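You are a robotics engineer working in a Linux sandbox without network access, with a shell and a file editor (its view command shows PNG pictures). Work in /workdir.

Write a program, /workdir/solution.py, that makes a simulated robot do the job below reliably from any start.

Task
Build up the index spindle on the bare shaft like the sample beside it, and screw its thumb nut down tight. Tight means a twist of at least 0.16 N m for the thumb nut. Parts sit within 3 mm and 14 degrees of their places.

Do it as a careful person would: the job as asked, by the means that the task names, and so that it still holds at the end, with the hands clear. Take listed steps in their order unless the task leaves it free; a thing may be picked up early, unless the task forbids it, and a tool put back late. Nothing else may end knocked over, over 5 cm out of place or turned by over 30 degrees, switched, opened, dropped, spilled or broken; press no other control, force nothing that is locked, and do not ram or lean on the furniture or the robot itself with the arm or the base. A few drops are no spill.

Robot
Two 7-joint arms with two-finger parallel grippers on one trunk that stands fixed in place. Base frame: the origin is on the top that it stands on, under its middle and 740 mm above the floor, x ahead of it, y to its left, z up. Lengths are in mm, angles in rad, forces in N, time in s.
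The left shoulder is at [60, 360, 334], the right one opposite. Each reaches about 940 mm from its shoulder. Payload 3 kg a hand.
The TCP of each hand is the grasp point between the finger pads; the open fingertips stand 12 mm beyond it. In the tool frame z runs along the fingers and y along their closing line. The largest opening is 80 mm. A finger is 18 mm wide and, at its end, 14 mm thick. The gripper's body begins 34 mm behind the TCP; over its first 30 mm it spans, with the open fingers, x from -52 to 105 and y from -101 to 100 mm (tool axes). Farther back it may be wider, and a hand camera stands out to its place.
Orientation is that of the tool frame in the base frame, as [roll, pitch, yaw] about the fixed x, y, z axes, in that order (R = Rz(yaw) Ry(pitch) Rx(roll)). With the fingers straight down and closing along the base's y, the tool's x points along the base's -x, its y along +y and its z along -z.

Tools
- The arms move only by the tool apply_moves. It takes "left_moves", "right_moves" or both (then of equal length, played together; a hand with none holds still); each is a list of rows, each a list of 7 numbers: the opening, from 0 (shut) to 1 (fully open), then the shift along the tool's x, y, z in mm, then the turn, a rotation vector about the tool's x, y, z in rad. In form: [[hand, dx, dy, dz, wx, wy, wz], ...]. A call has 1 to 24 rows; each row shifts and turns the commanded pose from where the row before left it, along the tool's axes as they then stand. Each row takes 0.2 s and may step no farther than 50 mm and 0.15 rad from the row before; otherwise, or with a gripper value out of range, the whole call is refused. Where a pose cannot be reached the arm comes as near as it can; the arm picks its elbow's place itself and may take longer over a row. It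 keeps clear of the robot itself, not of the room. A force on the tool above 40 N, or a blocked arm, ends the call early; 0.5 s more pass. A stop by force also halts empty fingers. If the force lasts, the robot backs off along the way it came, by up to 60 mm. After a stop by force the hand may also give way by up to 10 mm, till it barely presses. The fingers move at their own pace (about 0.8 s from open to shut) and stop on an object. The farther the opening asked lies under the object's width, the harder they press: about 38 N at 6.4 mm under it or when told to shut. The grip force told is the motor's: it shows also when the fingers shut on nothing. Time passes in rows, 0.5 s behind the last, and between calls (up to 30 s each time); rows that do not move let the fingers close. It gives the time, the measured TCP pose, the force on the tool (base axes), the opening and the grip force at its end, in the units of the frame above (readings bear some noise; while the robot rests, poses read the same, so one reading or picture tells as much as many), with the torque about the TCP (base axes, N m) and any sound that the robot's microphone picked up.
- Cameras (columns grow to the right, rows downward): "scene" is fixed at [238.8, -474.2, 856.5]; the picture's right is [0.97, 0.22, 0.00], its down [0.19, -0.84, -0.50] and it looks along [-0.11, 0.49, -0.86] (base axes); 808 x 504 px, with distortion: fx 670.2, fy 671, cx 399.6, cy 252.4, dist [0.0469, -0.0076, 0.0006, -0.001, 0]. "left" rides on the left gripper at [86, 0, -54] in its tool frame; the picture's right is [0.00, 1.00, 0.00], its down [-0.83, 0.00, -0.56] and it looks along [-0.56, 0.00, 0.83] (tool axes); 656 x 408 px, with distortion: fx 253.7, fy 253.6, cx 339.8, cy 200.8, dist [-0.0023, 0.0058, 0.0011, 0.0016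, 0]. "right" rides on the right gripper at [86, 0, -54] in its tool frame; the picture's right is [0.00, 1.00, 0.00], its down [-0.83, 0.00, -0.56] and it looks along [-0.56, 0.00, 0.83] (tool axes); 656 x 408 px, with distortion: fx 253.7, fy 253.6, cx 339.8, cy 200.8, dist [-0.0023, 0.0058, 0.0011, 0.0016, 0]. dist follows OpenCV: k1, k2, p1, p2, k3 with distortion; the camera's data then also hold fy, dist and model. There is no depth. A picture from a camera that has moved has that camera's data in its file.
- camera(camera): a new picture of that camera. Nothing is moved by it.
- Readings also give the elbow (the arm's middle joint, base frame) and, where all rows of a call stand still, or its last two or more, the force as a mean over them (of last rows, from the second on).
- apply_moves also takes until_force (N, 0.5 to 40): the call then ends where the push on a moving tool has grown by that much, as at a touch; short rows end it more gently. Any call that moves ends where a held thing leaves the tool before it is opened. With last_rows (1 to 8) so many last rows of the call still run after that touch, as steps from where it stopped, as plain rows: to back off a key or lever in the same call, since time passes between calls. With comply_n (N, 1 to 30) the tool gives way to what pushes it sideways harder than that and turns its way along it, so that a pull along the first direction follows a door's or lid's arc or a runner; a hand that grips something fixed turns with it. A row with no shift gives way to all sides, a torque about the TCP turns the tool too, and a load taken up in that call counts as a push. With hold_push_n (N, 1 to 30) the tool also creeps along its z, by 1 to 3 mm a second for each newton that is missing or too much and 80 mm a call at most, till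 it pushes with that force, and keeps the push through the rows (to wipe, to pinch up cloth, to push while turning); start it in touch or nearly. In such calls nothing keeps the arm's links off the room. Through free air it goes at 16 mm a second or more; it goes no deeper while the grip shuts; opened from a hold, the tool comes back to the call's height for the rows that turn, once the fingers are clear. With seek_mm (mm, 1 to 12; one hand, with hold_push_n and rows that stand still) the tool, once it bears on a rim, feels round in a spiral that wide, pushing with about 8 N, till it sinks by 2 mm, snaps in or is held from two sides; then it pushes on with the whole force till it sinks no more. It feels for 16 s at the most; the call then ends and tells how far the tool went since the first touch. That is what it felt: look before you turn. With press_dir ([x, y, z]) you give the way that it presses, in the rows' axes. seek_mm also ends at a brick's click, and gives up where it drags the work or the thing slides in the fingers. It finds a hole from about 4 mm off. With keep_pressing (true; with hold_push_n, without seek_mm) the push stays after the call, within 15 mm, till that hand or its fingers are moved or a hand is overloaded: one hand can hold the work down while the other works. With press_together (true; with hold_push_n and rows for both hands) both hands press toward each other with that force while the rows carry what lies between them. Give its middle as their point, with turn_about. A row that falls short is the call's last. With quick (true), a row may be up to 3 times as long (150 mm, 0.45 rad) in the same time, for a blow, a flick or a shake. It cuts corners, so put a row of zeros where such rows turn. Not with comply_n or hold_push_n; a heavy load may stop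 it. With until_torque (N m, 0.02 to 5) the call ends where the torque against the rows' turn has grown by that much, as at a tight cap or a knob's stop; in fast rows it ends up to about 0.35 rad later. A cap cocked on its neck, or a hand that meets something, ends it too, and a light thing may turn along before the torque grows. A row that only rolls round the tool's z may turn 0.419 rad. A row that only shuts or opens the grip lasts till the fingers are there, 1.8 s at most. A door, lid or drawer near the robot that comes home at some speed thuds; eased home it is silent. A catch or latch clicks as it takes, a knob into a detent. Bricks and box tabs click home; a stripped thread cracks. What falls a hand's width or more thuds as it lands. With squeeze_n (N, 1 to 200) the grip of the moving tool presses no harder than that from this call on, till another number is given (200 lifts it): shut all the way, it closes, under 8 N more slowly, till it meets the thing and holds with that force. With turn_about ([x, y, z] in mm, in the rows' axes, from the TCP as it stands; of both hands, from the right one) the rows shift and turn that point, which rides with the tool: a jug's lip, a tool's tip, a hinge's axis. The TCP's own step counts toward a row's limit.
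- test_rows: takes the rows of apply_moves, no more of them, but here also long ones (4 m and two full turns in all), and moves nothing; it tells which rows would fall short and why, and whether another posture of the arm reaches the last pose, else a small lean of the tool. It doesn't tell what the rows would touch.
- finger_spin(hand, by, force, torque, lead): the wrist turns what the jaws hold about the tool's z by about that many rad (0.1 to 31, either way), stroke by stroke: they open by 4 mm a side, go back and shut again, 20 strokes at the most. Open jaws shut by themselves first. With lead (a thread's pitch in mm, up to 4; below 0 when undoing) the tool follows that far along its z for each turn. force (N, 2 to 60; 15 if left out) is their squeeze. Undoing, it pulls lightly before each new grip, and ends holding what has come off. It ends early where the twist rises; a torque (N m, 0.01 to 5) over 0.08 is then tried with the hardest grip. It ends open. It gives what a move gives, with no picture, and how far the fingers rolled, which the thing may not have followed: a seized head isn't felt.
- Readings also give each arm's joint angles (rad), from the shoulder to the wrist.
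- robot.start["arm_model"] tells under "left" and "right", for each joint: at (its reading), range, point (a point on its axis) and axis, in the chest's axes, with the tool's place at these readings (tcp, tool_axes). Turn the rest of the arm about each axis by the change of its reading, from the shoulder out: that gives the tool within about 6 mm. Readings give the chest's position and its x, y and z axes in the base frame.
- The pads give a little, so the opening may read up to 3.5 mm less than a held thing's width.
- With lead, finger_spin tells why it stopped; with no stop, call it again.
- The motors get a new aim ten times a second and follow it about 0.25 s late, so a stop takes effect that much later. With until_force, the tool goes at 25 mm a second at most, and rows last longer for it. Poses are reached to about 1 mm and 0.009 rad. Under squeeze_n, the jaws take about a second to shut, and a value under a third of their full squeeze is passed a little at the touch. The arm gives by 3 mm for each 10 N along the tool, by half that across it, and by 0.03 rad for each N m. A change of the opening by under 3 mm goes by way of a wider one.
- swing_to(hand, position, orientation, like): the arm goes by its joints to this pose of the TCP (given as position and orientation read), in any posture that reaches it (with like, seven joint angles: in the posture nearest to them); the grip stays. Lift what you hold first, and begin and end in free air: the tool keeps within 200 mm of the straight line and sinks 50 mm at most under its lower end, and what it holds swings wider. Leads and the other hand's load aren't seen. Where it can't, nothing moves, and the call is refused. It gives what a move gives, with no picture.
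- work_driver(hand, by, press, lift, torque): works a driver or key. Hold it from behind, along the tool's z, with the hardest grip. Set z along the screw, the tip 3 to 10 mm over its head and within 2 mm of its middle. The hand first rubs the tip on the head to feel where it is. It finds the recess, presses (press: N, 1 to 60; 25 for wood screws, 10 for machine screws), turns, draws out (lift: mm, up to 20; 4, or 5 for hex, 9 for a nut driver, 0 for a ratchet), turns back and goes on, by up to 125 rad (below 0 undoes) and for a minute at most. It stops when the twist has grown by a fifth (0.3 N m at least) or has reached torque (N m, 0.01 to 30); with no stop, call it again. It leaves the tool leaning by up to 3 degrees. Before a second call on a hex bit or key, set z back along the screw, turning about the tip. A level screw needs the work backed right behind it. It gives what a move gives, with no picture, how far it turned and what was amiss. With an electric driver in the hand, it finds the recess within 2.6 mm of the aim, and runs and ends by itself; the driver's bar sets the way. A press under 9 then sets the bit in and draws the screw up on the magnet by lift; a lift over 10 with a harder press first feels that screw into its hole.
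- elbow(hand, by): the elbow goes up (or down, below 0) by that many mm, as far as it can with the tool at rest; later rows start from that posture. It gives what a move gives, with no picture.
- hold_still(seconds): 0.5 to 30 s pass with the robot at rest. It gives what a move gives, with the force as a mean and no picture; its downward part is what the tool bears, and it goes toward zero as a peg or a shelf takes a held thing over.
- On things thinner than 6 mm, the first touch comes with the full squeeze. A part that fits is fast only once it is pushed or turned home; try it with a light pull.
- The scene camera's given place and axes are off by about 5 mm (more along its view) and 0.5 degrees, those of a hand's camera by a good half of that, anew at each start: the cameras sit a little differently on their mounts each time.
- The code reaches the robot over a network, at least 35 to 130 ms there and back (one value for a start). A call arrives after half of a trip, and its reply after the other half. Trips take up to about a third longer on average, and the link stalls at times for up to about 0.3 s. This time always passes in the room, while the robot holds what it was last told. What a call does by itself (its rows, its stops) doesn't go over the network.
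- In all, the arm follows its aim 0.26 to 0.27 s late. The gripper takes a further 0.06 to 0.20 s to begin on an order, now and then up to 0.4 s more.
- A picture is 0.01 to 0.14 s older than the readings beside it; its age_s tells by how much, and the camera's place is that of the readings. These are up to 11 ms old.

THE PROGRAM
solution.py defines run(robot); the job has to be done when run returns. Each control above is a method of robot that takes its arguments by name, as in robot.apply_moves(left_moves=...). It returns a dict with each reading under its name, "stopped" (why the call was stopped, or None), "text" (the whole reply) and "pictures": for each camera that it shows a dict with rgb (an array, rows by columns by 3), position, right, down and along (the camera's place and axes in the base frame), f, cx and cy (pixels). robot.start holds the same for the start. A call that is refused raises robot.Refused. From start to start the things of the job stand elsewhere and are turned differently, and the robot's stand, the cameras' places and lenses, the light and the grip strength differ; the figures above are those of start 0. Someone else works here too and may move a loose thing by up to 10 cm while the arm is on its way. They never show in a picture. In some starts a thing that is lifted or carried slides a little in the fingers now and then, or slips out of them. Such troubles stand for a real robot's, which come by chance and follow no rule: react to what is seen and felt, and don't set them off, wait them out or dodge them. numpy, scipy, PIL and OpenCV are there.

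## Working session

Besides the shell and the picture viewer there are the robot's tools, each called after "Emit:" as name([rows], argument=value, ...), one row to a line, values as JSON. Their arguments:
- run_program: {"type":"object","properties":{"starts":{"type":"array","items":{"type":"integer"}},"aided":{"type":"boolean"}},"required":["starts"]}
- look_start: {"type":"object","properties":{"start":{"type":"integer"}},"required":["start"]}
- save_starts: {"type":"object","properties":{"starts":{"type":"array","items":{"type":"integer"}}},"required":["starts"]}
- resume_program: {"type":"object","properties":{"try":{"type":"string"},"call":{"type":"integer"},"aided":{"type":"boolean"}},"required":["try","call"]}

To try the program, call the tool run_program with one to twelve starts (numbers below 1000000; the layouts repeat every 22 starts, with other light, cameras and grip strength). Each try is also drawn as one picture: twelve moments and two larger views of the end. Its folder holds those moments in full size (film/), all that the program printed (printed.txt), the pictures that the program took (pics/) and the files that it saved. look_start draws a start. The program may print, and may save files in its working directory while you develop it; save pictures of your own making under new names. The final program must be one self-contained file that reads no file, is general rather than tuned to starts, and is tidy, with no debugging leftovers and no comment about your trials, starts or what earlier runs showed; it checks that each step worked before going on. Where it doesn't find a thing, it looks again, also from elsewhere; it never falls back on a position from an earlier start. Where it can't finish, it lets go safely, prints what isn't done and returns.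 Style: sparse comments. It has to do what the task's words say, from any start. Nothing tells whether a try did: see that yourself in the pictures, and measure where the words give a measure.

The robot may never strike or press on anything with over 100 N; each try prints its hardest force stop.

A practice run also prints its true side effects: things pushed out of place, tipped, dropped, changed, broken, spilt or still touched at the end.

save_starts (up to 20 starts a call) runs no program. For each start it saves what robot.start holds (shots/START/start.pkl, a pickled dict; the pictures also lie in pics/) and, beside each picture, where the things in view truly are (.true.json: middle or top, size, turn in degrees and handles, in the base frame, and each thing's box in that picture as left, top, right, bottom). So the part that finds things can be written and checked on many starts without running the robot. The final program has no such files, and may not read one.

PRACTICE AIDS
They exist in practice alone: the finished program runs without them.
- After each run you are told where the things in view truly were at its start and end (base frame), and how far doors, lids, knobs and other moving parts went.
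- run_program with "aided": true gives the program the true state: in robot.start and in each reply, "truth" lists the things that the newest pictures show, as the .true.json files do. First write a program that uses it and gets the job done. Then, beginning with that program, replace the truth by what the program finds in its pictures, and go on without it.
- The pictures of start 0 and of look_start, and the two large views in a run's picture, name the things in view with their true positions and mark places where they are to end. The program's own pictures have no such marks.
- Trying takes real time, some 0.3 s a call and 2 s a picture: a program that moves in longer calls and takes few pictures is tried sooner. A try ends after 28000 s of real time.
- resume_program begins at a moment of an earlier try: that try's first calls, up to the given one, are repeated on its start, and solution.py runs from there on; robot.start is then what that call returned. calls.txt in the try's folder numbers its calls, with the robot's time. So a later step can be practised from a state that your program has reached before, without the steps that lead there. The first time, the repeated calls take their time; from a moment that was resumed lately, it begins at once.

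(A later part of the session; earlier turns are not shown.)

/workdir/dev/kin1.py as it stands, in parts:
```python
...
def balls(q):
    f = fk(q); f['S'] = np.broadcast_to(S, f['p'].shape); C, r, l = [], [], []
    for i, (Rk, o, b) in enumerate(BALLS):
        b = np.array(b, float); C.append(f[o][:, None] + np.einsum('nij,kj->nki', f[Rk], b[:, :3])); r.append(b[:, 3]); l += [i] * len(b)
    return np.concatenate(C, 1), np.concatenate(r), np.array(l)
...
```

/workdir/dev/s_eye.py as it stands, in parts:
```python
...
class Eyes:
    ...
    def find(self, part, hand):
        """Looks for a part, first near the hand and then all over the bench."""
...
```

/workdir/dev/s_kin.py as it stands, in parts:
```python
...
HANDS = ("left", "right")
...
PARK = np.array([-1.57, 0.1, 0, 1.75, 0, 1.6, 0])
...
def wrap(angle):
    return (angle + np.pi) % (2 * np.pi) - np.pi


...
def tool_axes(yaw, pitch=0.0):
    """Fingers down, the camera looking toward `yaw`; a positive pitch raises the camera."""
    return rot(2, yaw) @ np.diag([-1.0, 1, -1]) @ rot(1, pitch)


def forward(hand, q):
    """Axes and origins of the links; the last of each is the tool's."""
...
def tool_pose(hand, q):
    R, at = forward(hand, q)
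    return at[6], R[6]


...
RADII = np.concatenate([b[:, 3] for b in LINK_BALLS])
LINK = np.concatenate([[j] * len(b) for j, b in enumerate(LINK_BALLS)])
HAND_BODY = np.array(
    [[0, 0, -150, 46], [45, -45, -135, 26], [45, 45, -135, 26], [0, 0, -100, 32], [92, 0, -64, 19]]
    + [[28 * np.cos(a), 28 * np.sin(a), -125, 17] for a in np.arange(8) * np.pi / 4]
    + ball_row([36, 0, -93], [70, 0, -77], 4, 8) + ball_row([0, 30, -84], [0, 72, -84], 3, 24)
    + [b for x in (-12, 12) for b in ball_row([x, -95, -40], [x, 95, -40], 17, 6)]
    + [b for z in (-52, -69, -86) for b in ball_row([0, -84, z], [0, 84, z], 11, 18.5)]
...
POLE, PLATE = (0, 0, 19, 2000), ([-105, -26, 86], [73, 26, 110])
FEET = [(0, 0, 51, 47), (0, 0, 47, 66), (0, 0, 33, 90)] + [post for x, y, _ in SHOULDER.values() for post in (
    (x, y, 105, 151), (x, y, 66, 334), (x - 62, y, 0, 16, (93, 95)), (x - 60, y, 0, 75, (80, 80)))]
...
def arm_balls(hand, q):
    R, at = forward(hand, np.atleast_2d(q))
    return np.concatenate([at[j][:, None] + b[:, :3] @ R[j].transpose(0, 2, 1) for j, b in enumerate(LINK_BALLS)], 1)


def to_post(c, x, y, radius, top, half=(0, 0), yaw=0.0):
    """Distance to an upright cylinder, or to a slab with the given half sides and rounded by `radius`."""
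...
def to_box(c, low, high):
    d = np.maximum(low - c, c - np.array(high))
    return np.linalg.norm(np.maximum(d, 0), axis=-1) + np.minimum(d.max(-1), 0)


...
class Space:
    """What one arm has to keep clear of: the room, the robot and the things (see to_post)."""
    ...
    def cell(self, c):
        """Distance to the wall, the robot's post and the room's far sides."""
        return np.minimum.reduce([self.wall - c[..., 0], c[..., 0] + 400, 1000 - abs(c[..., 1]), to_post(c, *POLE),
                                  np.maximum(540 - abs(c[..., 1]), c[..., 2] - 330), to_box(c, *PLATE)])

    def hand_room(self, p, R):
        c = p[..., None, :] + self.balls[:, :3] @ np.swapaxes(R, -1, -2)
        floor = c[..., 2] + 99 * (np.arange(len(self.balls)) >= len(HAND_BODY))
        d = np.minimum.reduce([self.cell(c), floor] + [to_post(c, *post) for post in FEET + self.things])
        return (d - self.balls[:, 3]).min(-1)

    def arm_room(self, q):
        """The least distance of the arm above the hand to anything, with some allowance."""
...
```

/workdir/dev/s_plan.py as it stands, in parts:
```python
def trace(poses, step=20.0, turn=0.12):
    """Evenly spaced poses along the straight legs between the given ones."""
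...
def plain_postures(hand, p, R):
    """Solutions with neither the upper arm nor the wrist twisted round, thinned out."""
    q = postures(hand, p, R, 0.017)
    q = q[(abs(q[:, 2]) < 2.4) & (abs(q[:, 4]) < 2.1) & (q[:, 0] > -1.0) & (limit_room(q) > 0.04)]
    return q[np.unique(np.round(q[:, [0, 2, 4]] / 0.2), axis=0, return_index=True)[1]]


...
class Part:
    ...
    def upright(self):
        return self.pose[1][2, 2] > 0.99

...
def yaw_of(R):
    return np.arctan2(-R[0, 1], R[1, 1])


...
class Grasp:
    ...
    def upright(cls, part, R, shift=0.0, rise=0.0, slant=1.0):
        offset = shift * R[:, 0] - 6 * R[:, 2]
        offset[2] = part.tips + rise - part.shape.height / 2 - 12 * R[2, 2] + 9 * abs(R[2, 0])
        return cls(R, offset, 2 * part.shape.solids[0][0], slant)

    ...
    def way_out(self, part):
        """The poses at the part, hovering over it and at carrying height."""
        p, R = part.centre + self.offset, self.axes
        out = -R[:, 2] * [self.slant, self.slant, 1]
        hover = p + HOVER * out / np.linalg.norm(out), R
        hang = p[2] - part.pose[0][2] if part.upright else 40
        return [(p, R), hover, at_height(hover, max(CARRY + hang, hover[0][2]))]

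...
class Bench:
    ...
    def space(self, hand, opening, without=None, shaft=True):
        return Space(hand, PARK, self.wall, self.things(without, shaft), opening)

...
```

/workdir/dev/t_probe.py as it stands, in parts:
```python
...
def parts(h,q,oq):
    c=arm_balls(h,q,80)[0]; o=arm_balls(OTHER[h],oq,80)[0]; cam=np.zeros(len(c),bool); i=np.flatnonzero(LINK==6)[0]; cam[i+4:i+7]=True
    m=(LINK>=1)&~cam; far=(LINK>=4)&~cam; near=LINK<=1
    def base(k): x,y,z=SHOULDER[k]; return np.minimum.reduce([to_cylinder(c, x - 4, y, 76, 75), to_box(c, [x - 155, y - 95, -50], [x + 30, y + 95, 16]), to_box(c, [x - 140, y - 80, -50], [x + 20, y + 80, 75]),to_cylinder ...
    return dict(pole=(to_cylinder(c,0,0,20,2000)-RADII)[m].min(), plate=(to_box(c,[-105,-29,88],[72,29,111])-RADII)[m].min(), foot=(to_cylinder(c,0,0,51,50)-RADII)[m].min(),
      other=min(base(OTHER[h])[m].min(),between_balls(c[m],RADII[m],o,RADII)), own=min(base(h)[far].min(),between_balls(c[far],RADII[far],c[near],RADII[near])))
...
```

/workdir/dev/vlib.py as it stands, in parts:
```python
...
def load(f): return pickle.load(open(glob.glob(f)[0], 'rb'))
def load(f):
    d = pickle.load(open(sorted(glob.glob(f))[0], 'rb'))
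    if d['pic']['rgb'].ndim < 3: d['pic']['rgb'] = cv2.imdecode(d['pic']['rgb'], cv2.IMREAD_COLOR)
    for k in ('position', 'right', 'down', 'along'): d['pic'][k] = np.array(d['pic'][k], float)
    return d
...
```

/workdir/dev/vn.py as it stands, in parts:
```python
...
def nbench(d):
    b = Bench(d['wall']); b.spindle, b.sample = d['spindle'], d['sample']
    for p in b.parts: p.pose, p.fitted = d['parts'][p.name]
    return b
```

Emit:
run_program(starts=[3,5,6,18,20,21], aided=true)

```text
start 3: the program ran to its end; ended at 716 s after 312 calls; force stops 0; side effects: none; picture: runs/024_start3/film.png
truly, at the start (base frame, mm): toothed pulley middle [221.0, -138.0, 10.0], turned 60.0 degrees; slotted disc middle [178.0, -212.0, 7.0], turned 89.0 degrees; shaft spacer middle [174.0, 244.0, 7.0], turned 160.0 degrees; sensor flag middle [41.0, 146.0, 7.0], turned 148.0 degrees; thumb nut middle [313.0, 43.0, 7.0], turned 121.0 degrees; spindle base middle [155.0, 100.0, 56.0], turned -90.0 degrees
truly, at the end (base frame, mm): toothed pulley middle [155.0, 100.0, 46.0], turned -88.0 degrees; slotted disc middle [155.0, 100.0, 63.0], turned -91.0 degrees; sensor flag middle [163.0, 100.0, 90.0], turned -89.0 degrees; thumb nut middle [155.0, 100.0, 105.0], turned -152.0 degrees; spindle base middle [155.0, 100.0, 56.0], turned -90.0 degrees
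37 survey [154.7  99.9] 180.0 [254.4 359.4] 444.0 pdsft missing []
312  SLIPPED at [178.5 229.   65.1] 0.1
322  FIND spacer 1 views [179.2 221.1   0. ] t0 y-6 err [0.2 0.1 0. ] y-0 T0
707  twists True [0.21, 0.16, 0.26, 0.26, 0.27] grip 28.6
711 TIGHT [155.1  99.7  96.9] t0 y179 err [ 0.1 -0.3 -1.1] y0 T0
The spindle is built and its thumb nut is tight.

start 5: the program ran to its end; ended at 223 s after 123 calls; force stops 0; side effects: none; picture: runs/024_start5/film.png
truly, at the start (base frame, mm): toothed pulley middle [310.0, -59.0, 10.0], turned 65.0 degrees; slotted disc middle [112.0, -129.0, 7.0], turned -115.0 degrees; shaft spacer middle [162.0, 255.0, 7.0], turned 71.0 degrees; sensor flag middle [-2.0, 180.0, 7.0], turned 135.0 degrees; thumb nut middle [30.0, -165.0, 7.0], turned -174.0 degrees; spindle base middle [155.0, 0.0, 56.0], turned -90.0 degrees
truly, at the end (base frame, mm): toothed pulley middle [155.0, 0.0, 46.0], turned -91.0 degrees; slotted disc middle [155.0, 0.0, 63.0], turned -91.0 degrees; shaft spacer middle [162.0, 255.0, 7.0], turned 71.0 degrees; sensor flag middle [-2.0, 180.0, 7.0], turned 135.0 degrees; thumb nut middle [30.0, -165.0, 7.0], turned -174.0 degrees; spindle base middle [155.0, 0.0, 56.0], turned -90.0 degrees
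50 survey [154.8  -0. ] 180.0 [254.7 260. ] 444.0 pdsft missing []
195  NO PLAN [162.1 256.   -0. ] t0 y-61 err [ 0.1  1.  -0. ] y-0 T0
208  FIND spacer 1 views [162. 256.   0.] t0 y-88 err [-0.  1.  0.] y-0 T0
208  NO PLAN [162. 256.   0.] t0 y-88 err [-0.  1.  0.] y-0 T0
Stopped: the spacer lies where neither hand can take it.
Not done: the spacer isn't on the shaft, the flag isn't on the shaft, the thumb nut isn't on the shaft, the thumb nut isn't tight.

start 6: the program ran to its end; ended at 973 s after 379 calls; force stops 0; side effects: none; picture: runs/024_start6/film.png
truly, at the start (base frame, mm): toothed pulley middle [128.0, -78.0, 10.0], turned 15.0 degrees; slotted disc middle [261.0, 2.0, 7.0], turned -18.0 degrees; shaft spacer middle [15.0, 212.0, 7.0], turned -134.0 degrees; sensor flag middle [78.0, 214.0, 7.0], turned -102.0 degrees; thumb nut middle [54.0, -192.0, 7.0], turned 73.0 degrees; spindle base middle [155.0, 100.0, 56.0], turned -90.0 degrees
truly, at the end (base frame, mm): toothed pulley middle [155.0, 100.0, 87.0], turned -90.0 degrees; slotted disc middle [155.0, 100.0, 70.0], turned -91.0 degrees; sensor flag middle [163.0, 100.0, 43.0], turned -90.0 degrees; thumb nut middle [155.0, 100.0, 105.0], turned 74.0 degrees; spindle base middle [155.0, 100.0, 56.0], turned -90.0 degrees
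37 survey [154.8  99.9] 179.9 [252. 350.] 446.0 fsdpt missing []
221  RULED OUT spacer approach 1323 None
234  FIND spacer 1 views [  4.5 126.3   0. ] t0 y82 err [-0.5  0.3  0. ] y-0 T0
252  TRAVEL FAILED right [-1.51, 0.1, -0.07, 1.75, 0.0, 1.6, -0.0] [-0.16, -1.34, 1.8, 2.1, 1.25, 1.36, -1.12]
252  RULED OUT spacer approach 1317 None
283  TRAVEL FAILED right [-1.51, 0.1, -0.07, 1.75, 0.0, 1.6, -0.0] [-0.27, -1.28, 1.79, 2.17, 1.46, 1.48, 0.06]
283  RULED OUT spacer approach 1317 None
314  TRAVEL FAILED right [-1.51, 0.1, -0.07, 1.75, 0.0, 1.6, -0.0] [-0.18, -1.51, 1.71, 2.08, 1.4, 1.58, -0.84]
314  RULED OUT spacer approach 1317 None
345  TRAVEL FAILED right [-1.51, 0.1, -0.07, 1.75, 0.0, 1.6, -0.0] [-0.23, -1.54, 1.69, 2.11, 1.54, 1.7, -0.25]
345  RULED OUT spacer approach 1317 None
485  HIGH [152.2  98.2  56.1] t7 y180 err [-2.8 -1.8  6.1] y-0 T0
485  FIND spacer 1 views [152.2  98.2  56.1] t7 y180 err [-2.8 -1.8  6.1] y-0 T0
499  RULED OUT spacer take 1341 None
641  TRAVEL FAILED left [0.9, 0.57, 0.63, 2.18, -0.61, 0.57, 1.05] [0.9, 0.6, 0.65, 2.16, -0.67, 0.58, 1.16]
641  RULED OUT thumb nut approach 1317 None
964  twists True [0.12, 0.22, 0.21, 0.25, 0.19, 0.3, 0.23, 0.29] grip 36.9
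968 TIGHT [155.   99.9  97.1] t0 y179 err [-0.  -0.1 -0.9] y-0 T0
The spindle is built and its thumb nut is tight.

start 18: the program ran to its end; ended at 967 s after 448 calls; force stops 0; side effects: none; picture: runs/024_start18/film.png
truly, at the start (base frame, mm): slotted disc middle [282.0, -215.0, 7.0], turned 95.0 degrees; shaft spacer middle [116.0, 142.0, 7.0], turned 8.0 degrees; sensor flag middle [31.0, 191.0, 7.0], turned 138.0 degrees; thumb nut middle [-2.0, -85.0, 7.0], turned 82.0 degrees; spindle base middle [155.0, 0.0, 56.0], turned -90.0 degrees
truly, at the end (base frame, mm): toothed pulley middle [155.0, 0.0, 46.0], turned -90.0 degrees; slotted disc middle [155.0, 0.0, 63.0], turned -90.0 degrees; shaft spacer middle [155.0, 0.0, 77.0], turned -72.0 degrees; sensor flag middle [163.0, 0.0, 90.0], turned -90.0 degrees; thumb nut middle [155.0, 0.0, 105.0], turned 93.0 degrees; spindle base middle [155.0, 0.0, 56.0], turned -90.0 degrees
51 survey [155.   -0.1] 180.1 [254.7 260.1] 444.0 pdsft missing []
129  TRAVEL FAILED left [0.76, 1.06, 0.73, 1.34, -0.52, 1.17, -2.11] [1.03, 0.93, 0.32, 1.36, -0.1, 1.07, -2.36]
129  RULED OUT pulley approach 1317 None
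148  SLIPPED at [ 244.4 -307.8  100.6] 0.0
157  FIND pulley 1 views [ 244.4 -265.1    0. ] t0 y-149 err [-0.6 -0.1  0. ] y4 T0
223  SLIPPED at [ 257.6 -173.6  143. ] 0.0
229  FIND disc 1 views [ 280.4 -204.1   -0. ] t0 y-3 err [ 0.4 -0.1 -0. ] y0 T0
418  TRAVEL FAILED left [1.79, 0.19, -0.31, 2.83, 0.37, 0.86, -0.02] [2.09, 0.23, -0.57, 2.82, 0.46, 0.89, -0.08]
418  RULED OUT flag approach 1317 None
484  SLIPPED at [207.9  55.6 146.4] 0.0
491  FIND flag 1 views [146.8 112.   -0. ] t0 y12 err [-0.   0.5 -0. ] y1 T0
518  slid [-0.4  0.3  2.8] [156.6   0.5 123.3] t1 y-177 err [ 0.5 -0.1  0.3] y-0 T2
601  TRAVEL FAILED left [0.39, 0.95, 1.17, 2.3, -0.97, 0.96, -1.91] [0.55, 0.71, 1.02, 2.33, -0.71, 0.79, -2.07]
601  RULED OUT thumb nut approach 1317 None
626  TRAVEL FAILED left [0.56, 0.89, 1.12, 2.18, -0.88, 1.13, -2.42] [0.89, 0.6, 0.79, 2.21, -0.54, 0.9, -2.71]
626  RULED OUT thumb nut approach 1317 None
673  SLIPPED at [277.3   1.8 145.4] 0.1
682  FIND thumb nut 1 views [256.   -1.6   0. ] t0 y25 err [0.  0.4 0. ] y0 T0
958  twists True [0.18, 0.17, 0.19, 0.24, 0.2, 0.21, 0.26, 0.24, 0.32] grip 27.9
962 TIGHT [155.    0.3  97. ] t0 y179 err [-0.   0.3 -1. ] y0 T0
The spindle is built and its thumb nut is tight.

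start 20: the program ran to its end; ended at 369 s after 173 calls; force stops 0; side effects: none; picture: runs/024_start20/film.png
truly, at the start (base frame, mm): toothed pulley middle [120.0, -210.0, 10.0], turned -8.0 degrees; slotted disc middle [179.0, -86.0, 7.0], turned -10.0 degrees; shaft spacer middle [68.0, 67.0, 7.0], turned -48.0 degrees; sensor flag middle [235.0, -2.0, 7.0], turned 128.0 degrees; thumb nut middle [158.0, 218.0, 7.0], turned 11.0 degrees; spindle base middle [155.0, 100.0, 56.0], turned -90.0 degrees
truly, at the end (base frame, mm): toothed pulley middle [155.0, 100.0, 46.0], turned -91.0 degrees; slotted disc middle [155.0, 100.0, 63.0], turned -92.0 degrees; shaft spacer middle [68.0, 67.0, 7.0], turned -48.0 degrees; thumb nut middle [158.0, 218.0, 7.0], turned 11.0 degrees; spindle base middle [155.0, 100.0, 56.0], turned -90.0 degrees
40 survey [154.8 100. ] 180.0 [254.6 359.8] 444.0 pdsft missing []
286  NO PLAN [67.7 66.7 -0. ] t0 y-41 err [-0.3 -0.3 -0. ] y0 T0
303  FIND spacer 1 views [67.6 66.7  0. ] t0 y-55 err [-0.4 -0.3  0. ] y0 T0
350  NO PLAN [68.2 66.7  0. ] t0 y142 err [ 0.2 -0.3  0. ] y-0 T0
Stopped: the spacer lies where neither hand can take it.
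Not done: the spacer isn't on the shaft, the flag isn't on the shaft, the thumb nut isn't on the shaft, the thumb nut isn't tight.

start 21: the program ran to its end; ended at 708 s after 317 calls; force stops 0; side effects: none; picture: runs/024_start21/film.png
truly, at the start (base frame, mm): toothed pulley middle [292.0, 65.0, 10.0], turned 138.0 degrees; slotted disc middle [191.0, -25.0, 7.0], turned 131.0 degrees; shaft spacer middle [56.0, 228.0, 7.0], turned 83.0 degrees; sensor flag middle [295.0, 198.0, 7.0], turned 112.0 degrees; thumb nut middle [114.0, -182.0, 7.0], turned -63.0 degrees; spindle base middle [155.0, 100.0, 56.0], turned -90.0 degrees
truly, at the end (base frame, mm): toothed pulley middle [156.0, 100.0, 46.0], turned -96.0 degrees; slotted disc middle [156.0, 100.0, 63.0], turned -96.0 degrees; shaft spacer middle [156.0, 100.0, 77.0], turned 163.0 degrees; sensor flag middle [164.0, 99.0, 90.0], turned -95.0 degrees; thumb nut middle [157.0, 100.0, 105.0], turned -143.0 degrees; spindle base middle [157.0, 100.0, 56.0], turned -95.0 degrees
38 survey [154.7 100. ] 180.0 [254.8 359.6] 444.0 pdsft missing []
59  moved pulley [292.1  64.8   0. ] [331.3  18.4   0. ] t0 y50 err [-0.7 -0.6  0. ] y1 T0
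125  SLIPPED at [190.8 -25.1  67.2] 0.0
132  FIND disc 1 views [189.5 -24.6  -0. ] t0 y43 err [-0.5  0.4 -0. ] y-0 T0
173  thread disc True tries 2
450  TRAVEL FAILED left [2.01, -0.9, -1.09, 3.0, -0.98, 0.95, 0.3] [2.19, -1.14, -1.32, 2.99, -1.26, 1.18, 0.47]
699  twists True [0.17, 0.17, 0.21, 0.21, 0.2, 0.12, 0.1, 0.3, 0.31, 0.19] grip 23.2
704 TIGHT [155.9  99.5  96.4] t0 y176 err [-1.1 -0.5 -1.6] y0 T0
The spindle is built and its thumb nut is tight.
```

```bash
cd /workdir/runs; for r in 024_start18 024_start21 024_start6; do echo == $r; grep -h "REFUSED\|swing_to\|TEST" $r/trace.txt | cut -c1-330 | head -24; done; grep "spin\b\|spindle" 024_start21/trace.txt | tail -8 | cut -c1-250
```

```text
== 024_start18
119.4 REFUSED swing_to it found no way there; nothing moved
121.5 REFUSED swing_to it found no way there; nothing moved
123.4 REFUSED swing_to it found no way there; nothing moved
124.8 REFUSED swing_to it found no way there; nothing moved
125.7 REFUSED swing_to it found no way there; nothing moved
127.1 REFUSED swing_to it found no way there; nothing moved
128.0 REFUSED swing_to it found no way there; nothing moved
407.4 REFUSED swing_to it found no way there; nothing moved
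411.7 REFUSED swing_to it found no way there; nothing moved
414.3 REFUSED swing_to it found no way there; nothing moved
415.5 REFUSED swing_to it found no way there; nothing moved
416.8 REFUSED swing_to it found no way there; nothing moved
589.2 REFUSED swing_to it found no way there; nothing moved
593.6 REFUSED swing_to it found no way there; nothing moved
594.8 REFUSED swing_to it found no way there; nothing moved
596.6 REFUSED swing_to it found no way there; nothing moved
598.9 REFUSED swing_to it found no way there; nothing moved
599.8 REFUSED swing_to it found no way there; nothing moved
611.5 REFUSED swing_to it found no way there; nothing moved
613.5 REFUSED swing_to it found no way there; nothing moved
614.6 REFUSED swing_to it found no way there; nothing moved
616.8 REFUSED swing_to it found no way there; nothing moved
620.7 REFUSED swing_to it found no way there; nothing moved
622.2 REFUSED swing_to it found no way there; nothing moved
== 024_start21
448.0 REFUSED swing_to it found no way there; nothing moved
449.1 REFUSED swing_to it found no way there; nothing moved
449.1 REFUSED swing_to it found no way there; nothing moved
449.1 REFUSED swing_to it found no way there; nothing moved
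450.2 REFUSED swing_to it found no way there; nothing moved
== 024_start6
621.5 REFUSED swing_to it found no way there; nothing moved
637.3 REFUSED swing_to it found no way there; nothing moved
638.3 REFUSED swing_to it found no way there; nothing moved
639.1 REFUSED swing_to it found no way there; nothing moved
640.0 REFUSED swing_to it found no way there; nothing moved
430.5   spindle True 3 [155.24, 99.83] 179.4 [155.0, 100.0, 56.0] -90.0
439.5   spindle True 3 [154.79, 99.46] 179.5 [155.0, 100.0, 56.0] -90.0
562.2  spin [155.  100.1 116.8] 12.741 9 [0.43, 0.29, 0.88, 2.48, -0.44, 0.52, -0.27] [0.0, -0.01, 0.02] 12.741 | strokes: 9
625.6  spin [155.1  99.7 113.9] 14.992 7 [0.45, 0.3, 0.85, 2.48, -0.44, 0.51, -0.98] [-0.02, -0.01, -0.01] 14.992 | strokes: 7
625.6 finger_spin stopped: the twist at the wrist rose to the torque asked for sound: None
673.3  spin [155.7 100.2 112.3] 9.739 6 [0.35, 0.35, 0.94, 2.47, -0.55, 0.54, -1.57] [0.02, -0.02, -0.01] 9.739 | strokes: 6 | stopped: the twist at the wrist rose to the torque asked for
677.8   spindle True 3 [155.02, 99.57] 180.2 [155.0, 100.0, 56.0] -90.0
703.8   spindle True 3 [155.94, 99.45] 175.4 [157.0, 100.0, 56.0] -95.0
```

```bash
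cd /workdir/dev; cat > t_ref.py <<'EOF'
from vn import *
C = [('left', [0.76, 1.06, 0.73, 1.34, -0.52, 1.17, -2.11], [1.03, 0.93, 0.32, 1.36, -0.1, 1.07, -2.36]),
('left', [1.79, 0.19, -0.31, 2.83, 0.37, 0.86, -0.02], [2.09, 0.23, -0.57, 2.82, 0.46, 0.89, -0.08]),
('left', [0.39, 0.95, 1.17, 2.3, -0.97, 0.96, -1.91], [0.55, 0.71, 1.02, 2.33, -0.71, 0.79, -2.07]),
('left', [0.56, 0.89, 1.12, 2.18, -0.88, 1.13, -2.42], [0.89, 0.6, 0.79, 2.21, -0.54, 0.9, -2.71]),
('left', [2.01, -0.9, -1.09, 3.0, -0.98, 0.95, 0.3], [2.19, -1.14, -1.32, 2.99, -1.26, 1.18, 0.47]),
('left', [0.9, 0.57, 0.63, 2.18, -0.61, 0.57, 1.05], [0.9, 0.6, 0.65, 2.16, -0.67, 0.58, 1.16]),
('right', [-1.51, 0.1, -0.07, 1.75, 0.0, 1.6, -0.0], [-0.16, -1.34, 1.8, 2.1, 1.25, 1.36, -1.12]),
('right', [-1.51, 0.1, -0.07, 1.75, 0.0, 1.6, -0.0], [-0.23, -1.54, 1.69, 2.11, 1.54, 1.7, -0.25])]
for h, *qs in C:
    sp = Space(h, PARK, 446, [], 50)
    for q in map(np.array, qs):
        p, R = tool_pose(h, q); at = forward(h, q)[1]
        print(h, q, 'tcp', p.round(), 'yaw %.0f pitch %.2f' % (np.degrees(yaw_of(R)), np.arcsin(R[2, 0])), 'elbow', at[2].round(), 'wrist', at[4].round(), 'hand %.0f arm %.0f' % (sp.hand_room(p, R), sp.arm_room(q[None])[0]))
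EOF
OMP_NUM_THREADS=1 python t_ref.py; cd ../runs/024_start18; awk '$2>112 && $2<135' calls.txt | cut -c1-150; cat ../../dev/t_probe6.py
```

```text
left [ 0.76  1.06  0.73  1.34 -0.52  1.17 -2.11] tcp [ 242. -309.   72.] yaw 152 pitch -0.25 elbow [244. 110. 435.] wrist [ 281. -252.  286.] hand 28 arm 28
left [ 1.03  0.93  0.32  1.36 -0.1   1.07 -2.36] tcp [ 243. -312.   68.] yaw 150 pitch -0.25 elbow [192.  89. 460.] wrist [ 267. -254.  284.] hand 27 arm 44
left [ 1.79  0.19 -0.31  2.83  0.37  0.86 -0.02] tcp [ 58. 155.  46.] yaw -65 pitch 0.72 elbow [ 55. 221. 629.] wrist [ 87.  92. 260.] hand 21 arm 29
left [ 2.09  0.23 -0.57  2.82  0.46  0.89 -0.08] tcp [ 57. 156.  45.] yaw -65 pitch 0.72 elbow [ 29. 217. 626.] wrist [ 80.  88. 258.] hand 20 arm 26
left [ 0.39  0.95  1.17  2.3  -0.97  0.96 -1.91] tcp [  8. -96.  63.] yaw 121 pitch -0.26 elbow [286. 185. 492.] wrist [ 92. -75. 270.] hand 20 arm 34
left [ 0.55  0.71  1.02  2.33 -0.71  0.79 -2.07] tcp [  6. -97.  65.] yaw 120 pitch -0.25 elbow [227. 175. 545.] wrist [ 77. -68. 276.] hand 20 arm 18
left [ 0.56  0.89  1.12  2.18 -0.88  1.13 -2.42] tcp [   6. -107.   68.] yaw 91 pitch -0.33 elbow [248. 155. 505.] wrist [  59. -112.  287.] hand 31 arm 42
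left [ 0.89  0.6   0.79  2.21 -0.54  0.9  -2.71] tcp [  -4. -112.   64.] yaw 86 pitch -0.31 elbow [157. 147. 562.] wrist [  32. -102.  286.] hand 35 arm 23
left [ 2.01 -0.9  -1.09  3.   -0.98  0.95  0.3 ] tcp [163.  96. 175.] yaw -89 pitch -0.02 elbow [221. 531. 560.] wrist [191. 184. 380.] hand 82 arm 29
left [ 2.19 -1.14 -1.32  2.99 -1.26  1.18  0.47] tcp [156.  99. 156.] yaw -90 pitch -0.00 elbow [287. 540. 485.] wrist [195. 179. 363.] hand 81 arm 13
left [ 0.9   0.57  0.63  2.18 -0.61  0.57  1.05] tcp [  61. -190.   72.] yaw -53 pitch 0.00 elbow [163. 152. 564.] wrist [  98. -109.  278.] hand 13 arm 43
left [ 0.9   0.6   0.65  2.16 -0.67  0.58  1.16] tcp [  51. -195.   68.] yaw -51 pitch -0.01 elbow [165. 147. 558.] wrist [  91. -114.  274.] hand 11 arm 41
right [-1.51  0.1  -0.07  1.75  0.    1.6  -0.  ] tcp [  56. -886.  390.] yaw -91 pitch 0.31 elbow [  61. -474.  640.] wrist [  57. -865.  614.] hand 22 arm -18
right [-0.16 -1.34  1.8   2.1   1.25  1.36 -1.12] tcp [ -4. 141.  67.] yaw 120 pitch 0.24 elbow [-235. -231.  388.] wrist [-79. 112. 277.] hand 35 arm 52
right [-1.51  0.1  -0.07  1.75  0.    1.6  -0.  ] tcp [  56. -886.  390.] yaw -91 pitch 0.31 elbow [  61. -474.  640.] wrist [  57. -865.  614.] hand 22 arm -18
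right [-0.23 -1.54  1.69  2.11  1.54  1.7  -0.25] tcp [ 11. 138.  64.] yaw 60 pitch 0.26 elbow [-229. -208.  334.] wrist [-23. 123. 286.] hand 41 arm 42
63 114.4 s apply_moves
64 116.3 s swing_to
65 117.9 s swing_to
66 119.4 s swing_to
67 121.5 s apply_moves
68 123.4 s apply_moves
69 124.8 s apply_moves
70 125.7 s apply_moves
71 127.1 s apply_moves
72 128.0 s apply_moves
73 128.9 s apply_moves
74 131.8 s apply_moves
75 133.3 s swing_to
76 134.2 s swing_to
exec(open('s_kin.py').read()+open('s_plan.py').read())
import pickle
np.set_printoptions(suppress=True, precision=0, linewidth=200)
D=[d for d in pickle.load(open('/tmp/D.pkl','rb')) if 'p' in d and limit_room(d['q'])>.02]
for d in D:
    sp=Space(d['h'],d['oq'],600,[],44); d['r']=min(sp.arm_room(d['q'][None])[0],sp.hand_room(d['p'],d['R']))
for why in sorted({d['why'] for d in D}):
    v=np.sort([d['r'] for d in D if d['why']==why]); print(why,len(v),v[-25:] if why!='ok' else (v<0).sum())
```

```bash
cd /workdir/dev; cat > t_tight.py <<'EOF'
from vn import *
def terms(b, part, hand, grasp):
    sp = b.space(hand, grasp.opening, part); out = {}
    for pose in trace(grasp.way_out(part), 10):
        c = pose[0] + sp.balls[:, :3] @ pose[1].T
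        T = {'wall': sp.wall - c[:, 0], 'pole': to_post(c, *POLE), 'plate': to_box(c, *PLATE), 'floor': c[:, 2] + 99 * (np.arange(len(c)) >= len(HAND_BODY))}
        T.update({str(np.round(p[:4]).astype(int)): to_post(c, *p) for p in FEET + sp.things})
        for k, v in T.items():
            d = v - sp.balls[:, 3]
            if d.min() < out.get(k, (9,))[0]: out[k] = (round(float(d.min()), 1), sp.balls[d.argmin()].round().tolist())
    return out
f = sorted(glob.glob(f'../runs/024_start{sys.argv[1]}/p*find.pkl'))[-1]; d = load(f); b = nbench(d); p = b.parts[2]
print(p.name, p.pose[0], b.spindle, b.sample, b.wall)
for stackon in (True, False):
    if not stackon:
        for q in b.parts[:2]: q.pose = None
    draws = b.rng.uniform([-np.pi, -0.7, -5, 0, 0], [np.pi, 1.2, 5, 4, 2], (12000, 5)); G = [Grasp.upright(p, tool_axes(*x[:2]), *x[2:]) for x in draws]
    sp = b.space('right', G[0].opening, p); room = np.concatenate([sp.hand_room(*map(np.array, zip(*[g.way_out(p)[0] for g in G[k:k + 500]]))) for k in range(0, len(G), 500)])
    seen = []
    for k in np.argsort(-room)[:400]:
        if room[k] < -2 or sum(abs(wrap(draws[k][0] - y)) < .25 and abs(draws[k][1] - pp) < .15 for y, pp in seen) > 0: continue
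        seen.append(draws[k][:2]); ms = []
        for h in HANDS:
            s2 = b.space(h, G[k].opening, p); q = plain_postures(h, *G[k].way_out(p)[0]); r = s2.arm_room(q) if len(q) else [-99]; ms.append(round(float(np.max(r))))
        print(stackon, 'room %.1f' % room[k], draws[k], 'arm', ms, terms(b, p, 'right', G[k]))
        if len(seen) > 7: break
EOF
export OMP_NUM_THREADS=1; python t_tight.py 5 > /tmp/o1 2>&1 & python t_tight.py 20; wait; cat /tmp/o1
python - <<'EOF'
from vn import *
sp = Space('right', PARK, 446, [], 50); c = arm_balls('right', PARK)[0]
print((sp.cell(c) - RADII).round(), LINK, (c[:,2] - RADII).round())
EOF
```

```text
Traceback (most recent call last):
  File "/workdir/dev/t_tight.py", line 13, in <module>
    print(p.name, p.pose[0], b.spindle, b.sample, b.wall)
                  ~~~~~~^^^
TypeError: 'NoneType' object is not subscriptable
[124. 124. 122. 124. 117. 110. 125. 185. 253. 253. 253. 213. 289. 308. 295. 274. 243. 210. 163.  82.  83. -10.  39.  84.  10.  27.  89.  89.  38. 129.  37.  60.  60.  60.  60.  60.] [0 0 0 1 1 1 1 1 2 2 2 2 3 3 3 3 4 4 4 4 4 5 5 5 5 6 6 6 6 6 6 6 6 6 6 6] [278. 208. 276. 278. 348. 395. 455. 515. 583. 583. 583. 543. 619. 638. 625. 613. 613. 610. 598. 561. 562. 570. 565. 564. 515. 472. 506. 506. 416. 459. 367. 418. 418. 418. 418. 418.]Traceback (most recent call last):
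  File "/workdir/dev/t_tight.py", line 13, in <module>
    print(p.name, p.pose[0], b.spindle, b.sample, b.wall)
                  ~~~~~~^^^
TypeError: 'NoneType' object is not subscriptable
```

```bash
cd /workdir/dev; sed -i 's/1000 - abs(c\[..., 1\])/1030 - abs(c[..., 1])/' s_kin.py; sed -i "s/^print(p.name, p.pose/p.pose = (true(d, 'spacer')[0], np.eye(3)); print(p.name, p.pose/" t_tight.py
export OMP_NUM_THREADS=1; python t_tight.py 5 > /tmp/o1 2>&1 & python t_tight.py 20; wait; cat /tmp/o1
```

```text
spacer [68. 67.  0.] [154.88 100.41   3.14] [254.6  359.83   3.15] 444.0
True room 6.4 [ 2.03  0.93 -3.94  2.78  1.78] arm [-99, -21] {'floor': (6.4, [-45.0, -10.0, -52.0, 9.0]), '[ 0  0 51 47]': (6.8, [12.0, 95.0, -40.0, 6.0]), '[ 0  0 47 66]': (8.9, [12.0, 95.0, -40.0, 6.0]), '[155 100   0  21]': (7.6, [-12.0, -83.0, -40.0, 6.0]), '[127 138   4  23]': (6.5, [-12.0, -83.0, -40.0, 6.0]), '[155 100  28  59]': (7.2, [12.0, -95.0, -40.0, 6.0]), '[ 60 360 105 151]': (3.2, [0.0, 0.0, -150.0, 46.0])}
True room 5.1 [-2.06 -0.25  4.48  3.2   1.69] arm [-99, 10] {'plate': (6.0, [-45.0, 10.0, -52.0, 9.0]), '[155 100   6 112]': (5.1, [45.0, 45.0, -135.0, 26.0]), '[155 100  28  59]': (7.2, [12.0, 59.0, -40.0, 6.0])}
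True room 2.8 [-2.02 -0.43 -3.88  0.6   1.71] arm [-99, 22] {'[155 100   0  21]': (4.0, [92.0, 0.0, -64.0, 19.0]), '[155 100   6 112]': (-10.3, [0.0, 72.0, -84.0, 24.0]), '[155 100  28  59]': (-0.1, [12.0, 59.0, -40.0, 6.0]), '[155 100  19  56]': (7.6, [12.0, 59.0, -40.0, 6.0]), '[155 100  12  71]': (4.9, [12.0, 59.0, -40.0, 6.0])}
True room 1.7 [ 2.04  0.77 -3.2   3.85  0.86] arm [-99, 7] {'[ 0  0 51 47]': (6.1, [0.0, 84.0, -52.0, 18.0]), '[ 0  0 47 66]': (2.4, [12.0, 95.0, -40.0, 6.0]), '[155 100  28  59]': (1.7, [12.0, -95.0, -40.0, 6.0])}
True room 1.3 [0.19 0.28 4.98 0.15 0.9 ] arm [34, 25] {'plate': (1.6, [0.0, -50.0, -52.0, 18.0]), '[ 0  0 33 90]': (5.5, [92.0, 0.0, -64.0, 19.0]), '[155 100  28  59]': (0.8, [-45.0, 10.0, -52.0, 9.0]), '[155 100  19  56]': (9.0, [-45.0, 10.0, -52.0, 9.0]), '[155 100   6 112]': (7.3, [-45.0, 10.0, -76.0, 9.0])}
True room 1.2 [-2.31 -0.23  2.87  0.9   0.63] arm [41, 18] {'plate': (5.4, [-45.0, 10.0, -52.0, 9.0]), '[155 100   6 112]': (1.2, [45.0, 45.0, -135.0, 26.0]), '[155 100  28  59]': (1.7, [92.0, 0.0, -64.0, 19.0])}
True room 0.1 [-2.4  -0.05  4.47  2.35  1.12] arm [35, 21] {'plate': (0.1, [-45.0, 10.0, -64.0, 9.0]), '[ 0  0 47 66]': (4.0, [-45.0, 10.0, -52.0, 9.0]), '[155 100  19  56]': (8.2, [92.0, 0.0, -64.0, 19.0]), '[155 100  12  71]': (6.2, [92.0, 0.0, -64.0, 19.0]), '[155 100  28  59]': (1.2, [92.0, 0.0, -64.0, 19.0])}
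True room -0.1 [-0.15  0.5  -0.98  2.13  0.64] arm [23, 23] {'plate': (-1.1, [12.0, -83.0, -40.0, 6.0]), '[155 100   6 112]': (0.3, [0.0, 51.0, -84.0, 24.0]), '[155 100  19  56]': (7.6, [-45.0, 10.0, -64.0, 9.0]), '[155 100  28  59]': (-0.1, [-45.0, 10.0, -64.0, 9.0])}
False room 10.1 [ 1.94  0.78 -2.17  2.54  0.01] arm [-99, -3] {}
False room 8.0 [0.19 0.32 1.05 0.29 1.66] arm [29, 26] {'plate': (8.0, [0.0, -34.0, -69.0, 18.0]), '[ 0  0 33 90]': (8.1, [92.0, 0.0, -64.0, 19.0]), '[155 100   6 112]': (-7.5, [-45.0, 10.0, -64.0, 9.0])}
False room 6.7 [-2.44 -0.18  4.77  0.05  0.38] arm [43, 16] {'plate': (6.0, [-45.0, 10.0, -52.0, 9.0]), '[155 100   6 112]': (6.7, [45.0, 45.0, -135.0, 26.0])}
False room 6.7 [ 1.84  0.93 -1.12  3.18  1.63] arm [-99, -42] {'floor': (6.7, [-45.0, -10.0, -52.0, 9.0]), '[155 100   0  21]': (7.9, [-12.0, -95.0, -40.0, 6.0]), '[155 100  18  36]': (8.0, [0.0, -84.0, -52.0, 18.0]), '[127 138   4  23]': (7.2, [-12.0, -71.0, -40.0, 6.0]), '[ 60 360 105 151]': (-17.2, [0.0, 0.0, -150.0, 46.0])}
False room 6.7 [-2.01 -0.27  4.66  3.83  0.21] arm [-99, 9] {'plate': (6.7, [-45.0, 10.0, -52.0, 9.0]), '[155 100   6 112]': (7.7, [45.0, 45.0, -135.0, 26.0])}
False room 4.5 [-2.01 -0.42 -4.51  3.25  1.62] arm [-99, 20] {'plate': (8.2, [-45.0, 10.0, -52.0, 9.0]), '[155 100   0  21]': (6.4, [92.0, 0.0, -64.0, 19.0]), '[155 100   6 112]': (-7.4, [0.0, 72.0, -84.0, 24.0])}
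False room 2.8 [-0.08  0.42 -4.25  0.34  0.65] arm [24, 24] {'plate': (1.7, [12.0, -95.0, -40.0, 6.0]), '[155 100   6 112]': (2.8, [-20.0, 20.0, -125.0, 17.0])}
False room 2.4 [-1.19 -0.58  3.4   2.93  1.89] arm [-99, 8] {'floor': (4.9, [92.0, 0.0, -64.0, 19.0]), '[ 0  0 51 47]': (8.6, [-12.0, -83.0, -40.0, 6.0]), '[ 0  0 47 66]': (2.4, [-12.0, -83.0, -40.0, 6.0]), '[155 100   6 112]': (7.2, [-12.0, 95.0, -40.0, 6.0]), '[ 60 360 105 151]': (-0.0, [45.0, 45.0, -135.0, 26.0])}
spacer [162. 255.   0.] [155.12   0.28   3.14] [254.67 260.     3.14] 444.0
True room 8.2 [-1.71  0.8  -3.94  1.74  1.12] arm [46, -99] {'[ 60 360 105 151]': (8.5, [12.0, -95.0, -40.0, 6.0]), '[255 260   3  25]': (8.2, [-12.0, 59.0, -40.0, 6.0])}
True room 3.2 [-1.74  0.97 -0.47  2.74  0.64] arm [12, -99] {'floor': (3.2, [-45.0, -10.0, -52.0, 9.0]), '[ 60 360 105 151]': (9.0, [12.0, -95.0, -40.0, 6.0]), '[255 260   3  25]': (4.1, [-12.0, 59.0, -40.0, 6.0])}
True room 2.0 [ 2.38 -0.18  4.61  1.43  0.59] arm [35, 35] {'[ 60 360 105 151]': (2.8, [-45.0, -10.0, -52.0, 9.0]), '[255 260  30  61]': (2.0, [0.0, -67.0, -52.0, 18.0]), '[255 260  16 115]': (3.1, [45.0, -45.0, -135.0, 26.0])}
True room 0.5 [-1.69  0.65 -2.99  0.6   1.02] arm [48, -2] {'[ 60 360 105 151]': (3.5, [12.0, -95.0, -40.0, 6.0]), '[255 260  22  59]': (8.8, [12.0, 95.0, -40.0, 6.0]), '[255 260  30  61]': (0.5, [12.0, 95.0, -40.0, 6.0]), '[269 260  27  88]': (6.8, [12.0, 95.0, -40.0, 6.0])}
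True room -0.5 [ 2.63 -0.18  2.4   0.77  0.08] arm [33, 33] {'[ 60 360 105 151]': (-0.5, [-45.0, -10.0, -52.0, 9.0]), '[255 260  30  61]': (7.8, [92.0, 0.0, -64.0, 19.0]), '[255 260  16 115]': (0.7, [45.0, -45.0, -135.0, 26.0])}
True room -0.7 [ 1.45 -0.6   3.18  2.53  0.13] arm [44, 38] {'floor': (2.7, [92.0, 0.0, -64.0, 19.0]), '[ 60 360 105 151]': (0.7, [-12.0, 95.0, -40.0, 6.0]), '[255 260  22  59]': (7.7, [-12.0, -95.0, -40.0, 6.0]), '[255 260  30  61]': (-0.7, [-12.0, -95.0, -40.0, 6.0]), '[269 260  27  88]': (5.6, [-12.0, -95.0, -40.0, 6.0])}
False room 7.4 [-1.71  0.82 -2.04  3.82  0.92] arm [45, -99] {'[ 60 360 105 151]': (7.4, [12.0, -95.0, -40.0, 6.0]), '[255 260  30  61]': (8.7, [12.0, 95.0, -40.0, 6.0])}
False room 2.9 [-1.8   0.98 -4.71  3.49  0.74] arm [8, -99] {'floor': (2.9, [-45.0, -10.0, -52.0, 9.0]), '[ 60 360 105 151]': (5.7, [12.0, -95.0, -40.0, 6.0])}
False room 2.8 [ 2.41 -0.19  3.93  3.64  1.95] arm [44, 44] {'[ 60 360 105 151]': (2.8, [-45.0, -10.0, -52.0, 9.0]), '[255 260  30  61]': (4.1, [12.0, -71.0, -40.0, 6.0]), '[255 260  16 115]': (-1.6, [0.0, -67.0, -52.0, 18.0]), '[255 260  14 101]': (4.2, [12.0, -71.0, -40.0, 6.0]), '[269 260  27  88]': (6.6, [12.0, -71.0, -40.0, 6.0]), '[255 260  10 105]': (7.5, [0.0, -67.0, -52.0, 18.0])}
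False room 0.5 [ 1.45 -0.59  4.84  1.53  0.85] arm [46, 38] {'floor': (2.3, [92.0, 0.0, -64.0, 19.0]), '[ 60 360 105 151]': (1.8, [-12.0, 95.0, -40.0, 6.0]), '[255 260  22  59]': (8.8, [-12.0, -95.0, -40.0, 6.0]), '[255 260  30  61]': (0.5, [-12.0, -95.0, -40.0, 6.0]), '[269 260  27  88]': (6.8, [-12.0, -95.0, -40.0, 6.0])}
False room -1.0 [-1.68  0.59 -4.91  3.05  1.2 ] arm [46, 45] {'[ 60 360 105 151]': (3.0, [12.0, -95.0, -40.0, 6.0]), '[255 260  22  59]': (7.4, [12.0, 95.0, -40.0, 6.0]), '[255 260  30  61]': (-1.0, [12.0, 95.0, -40.0, 6.0]), '[269 260  27  88]': (5.2, [12.0, 95.0, -40.0, 6.0])}
False room -1.2 [ 2.67 -0.26  1.07  3.88  0.85] arm [35, 35] {'[ 60 360 105 151]': (3.0, [-45.0, -10.0, -52.0, 9.0]), '[255 260  30  61]': (5.6, [92.0, 0.0, -64.0, 19.0]), '[255 260  16 115]': (-1.2, [45.0, -45.0, -135.0, 26.0]), '[255 260  10 105]': (8.8, [45.0, -45.0, -135.0, 26.0])}
```

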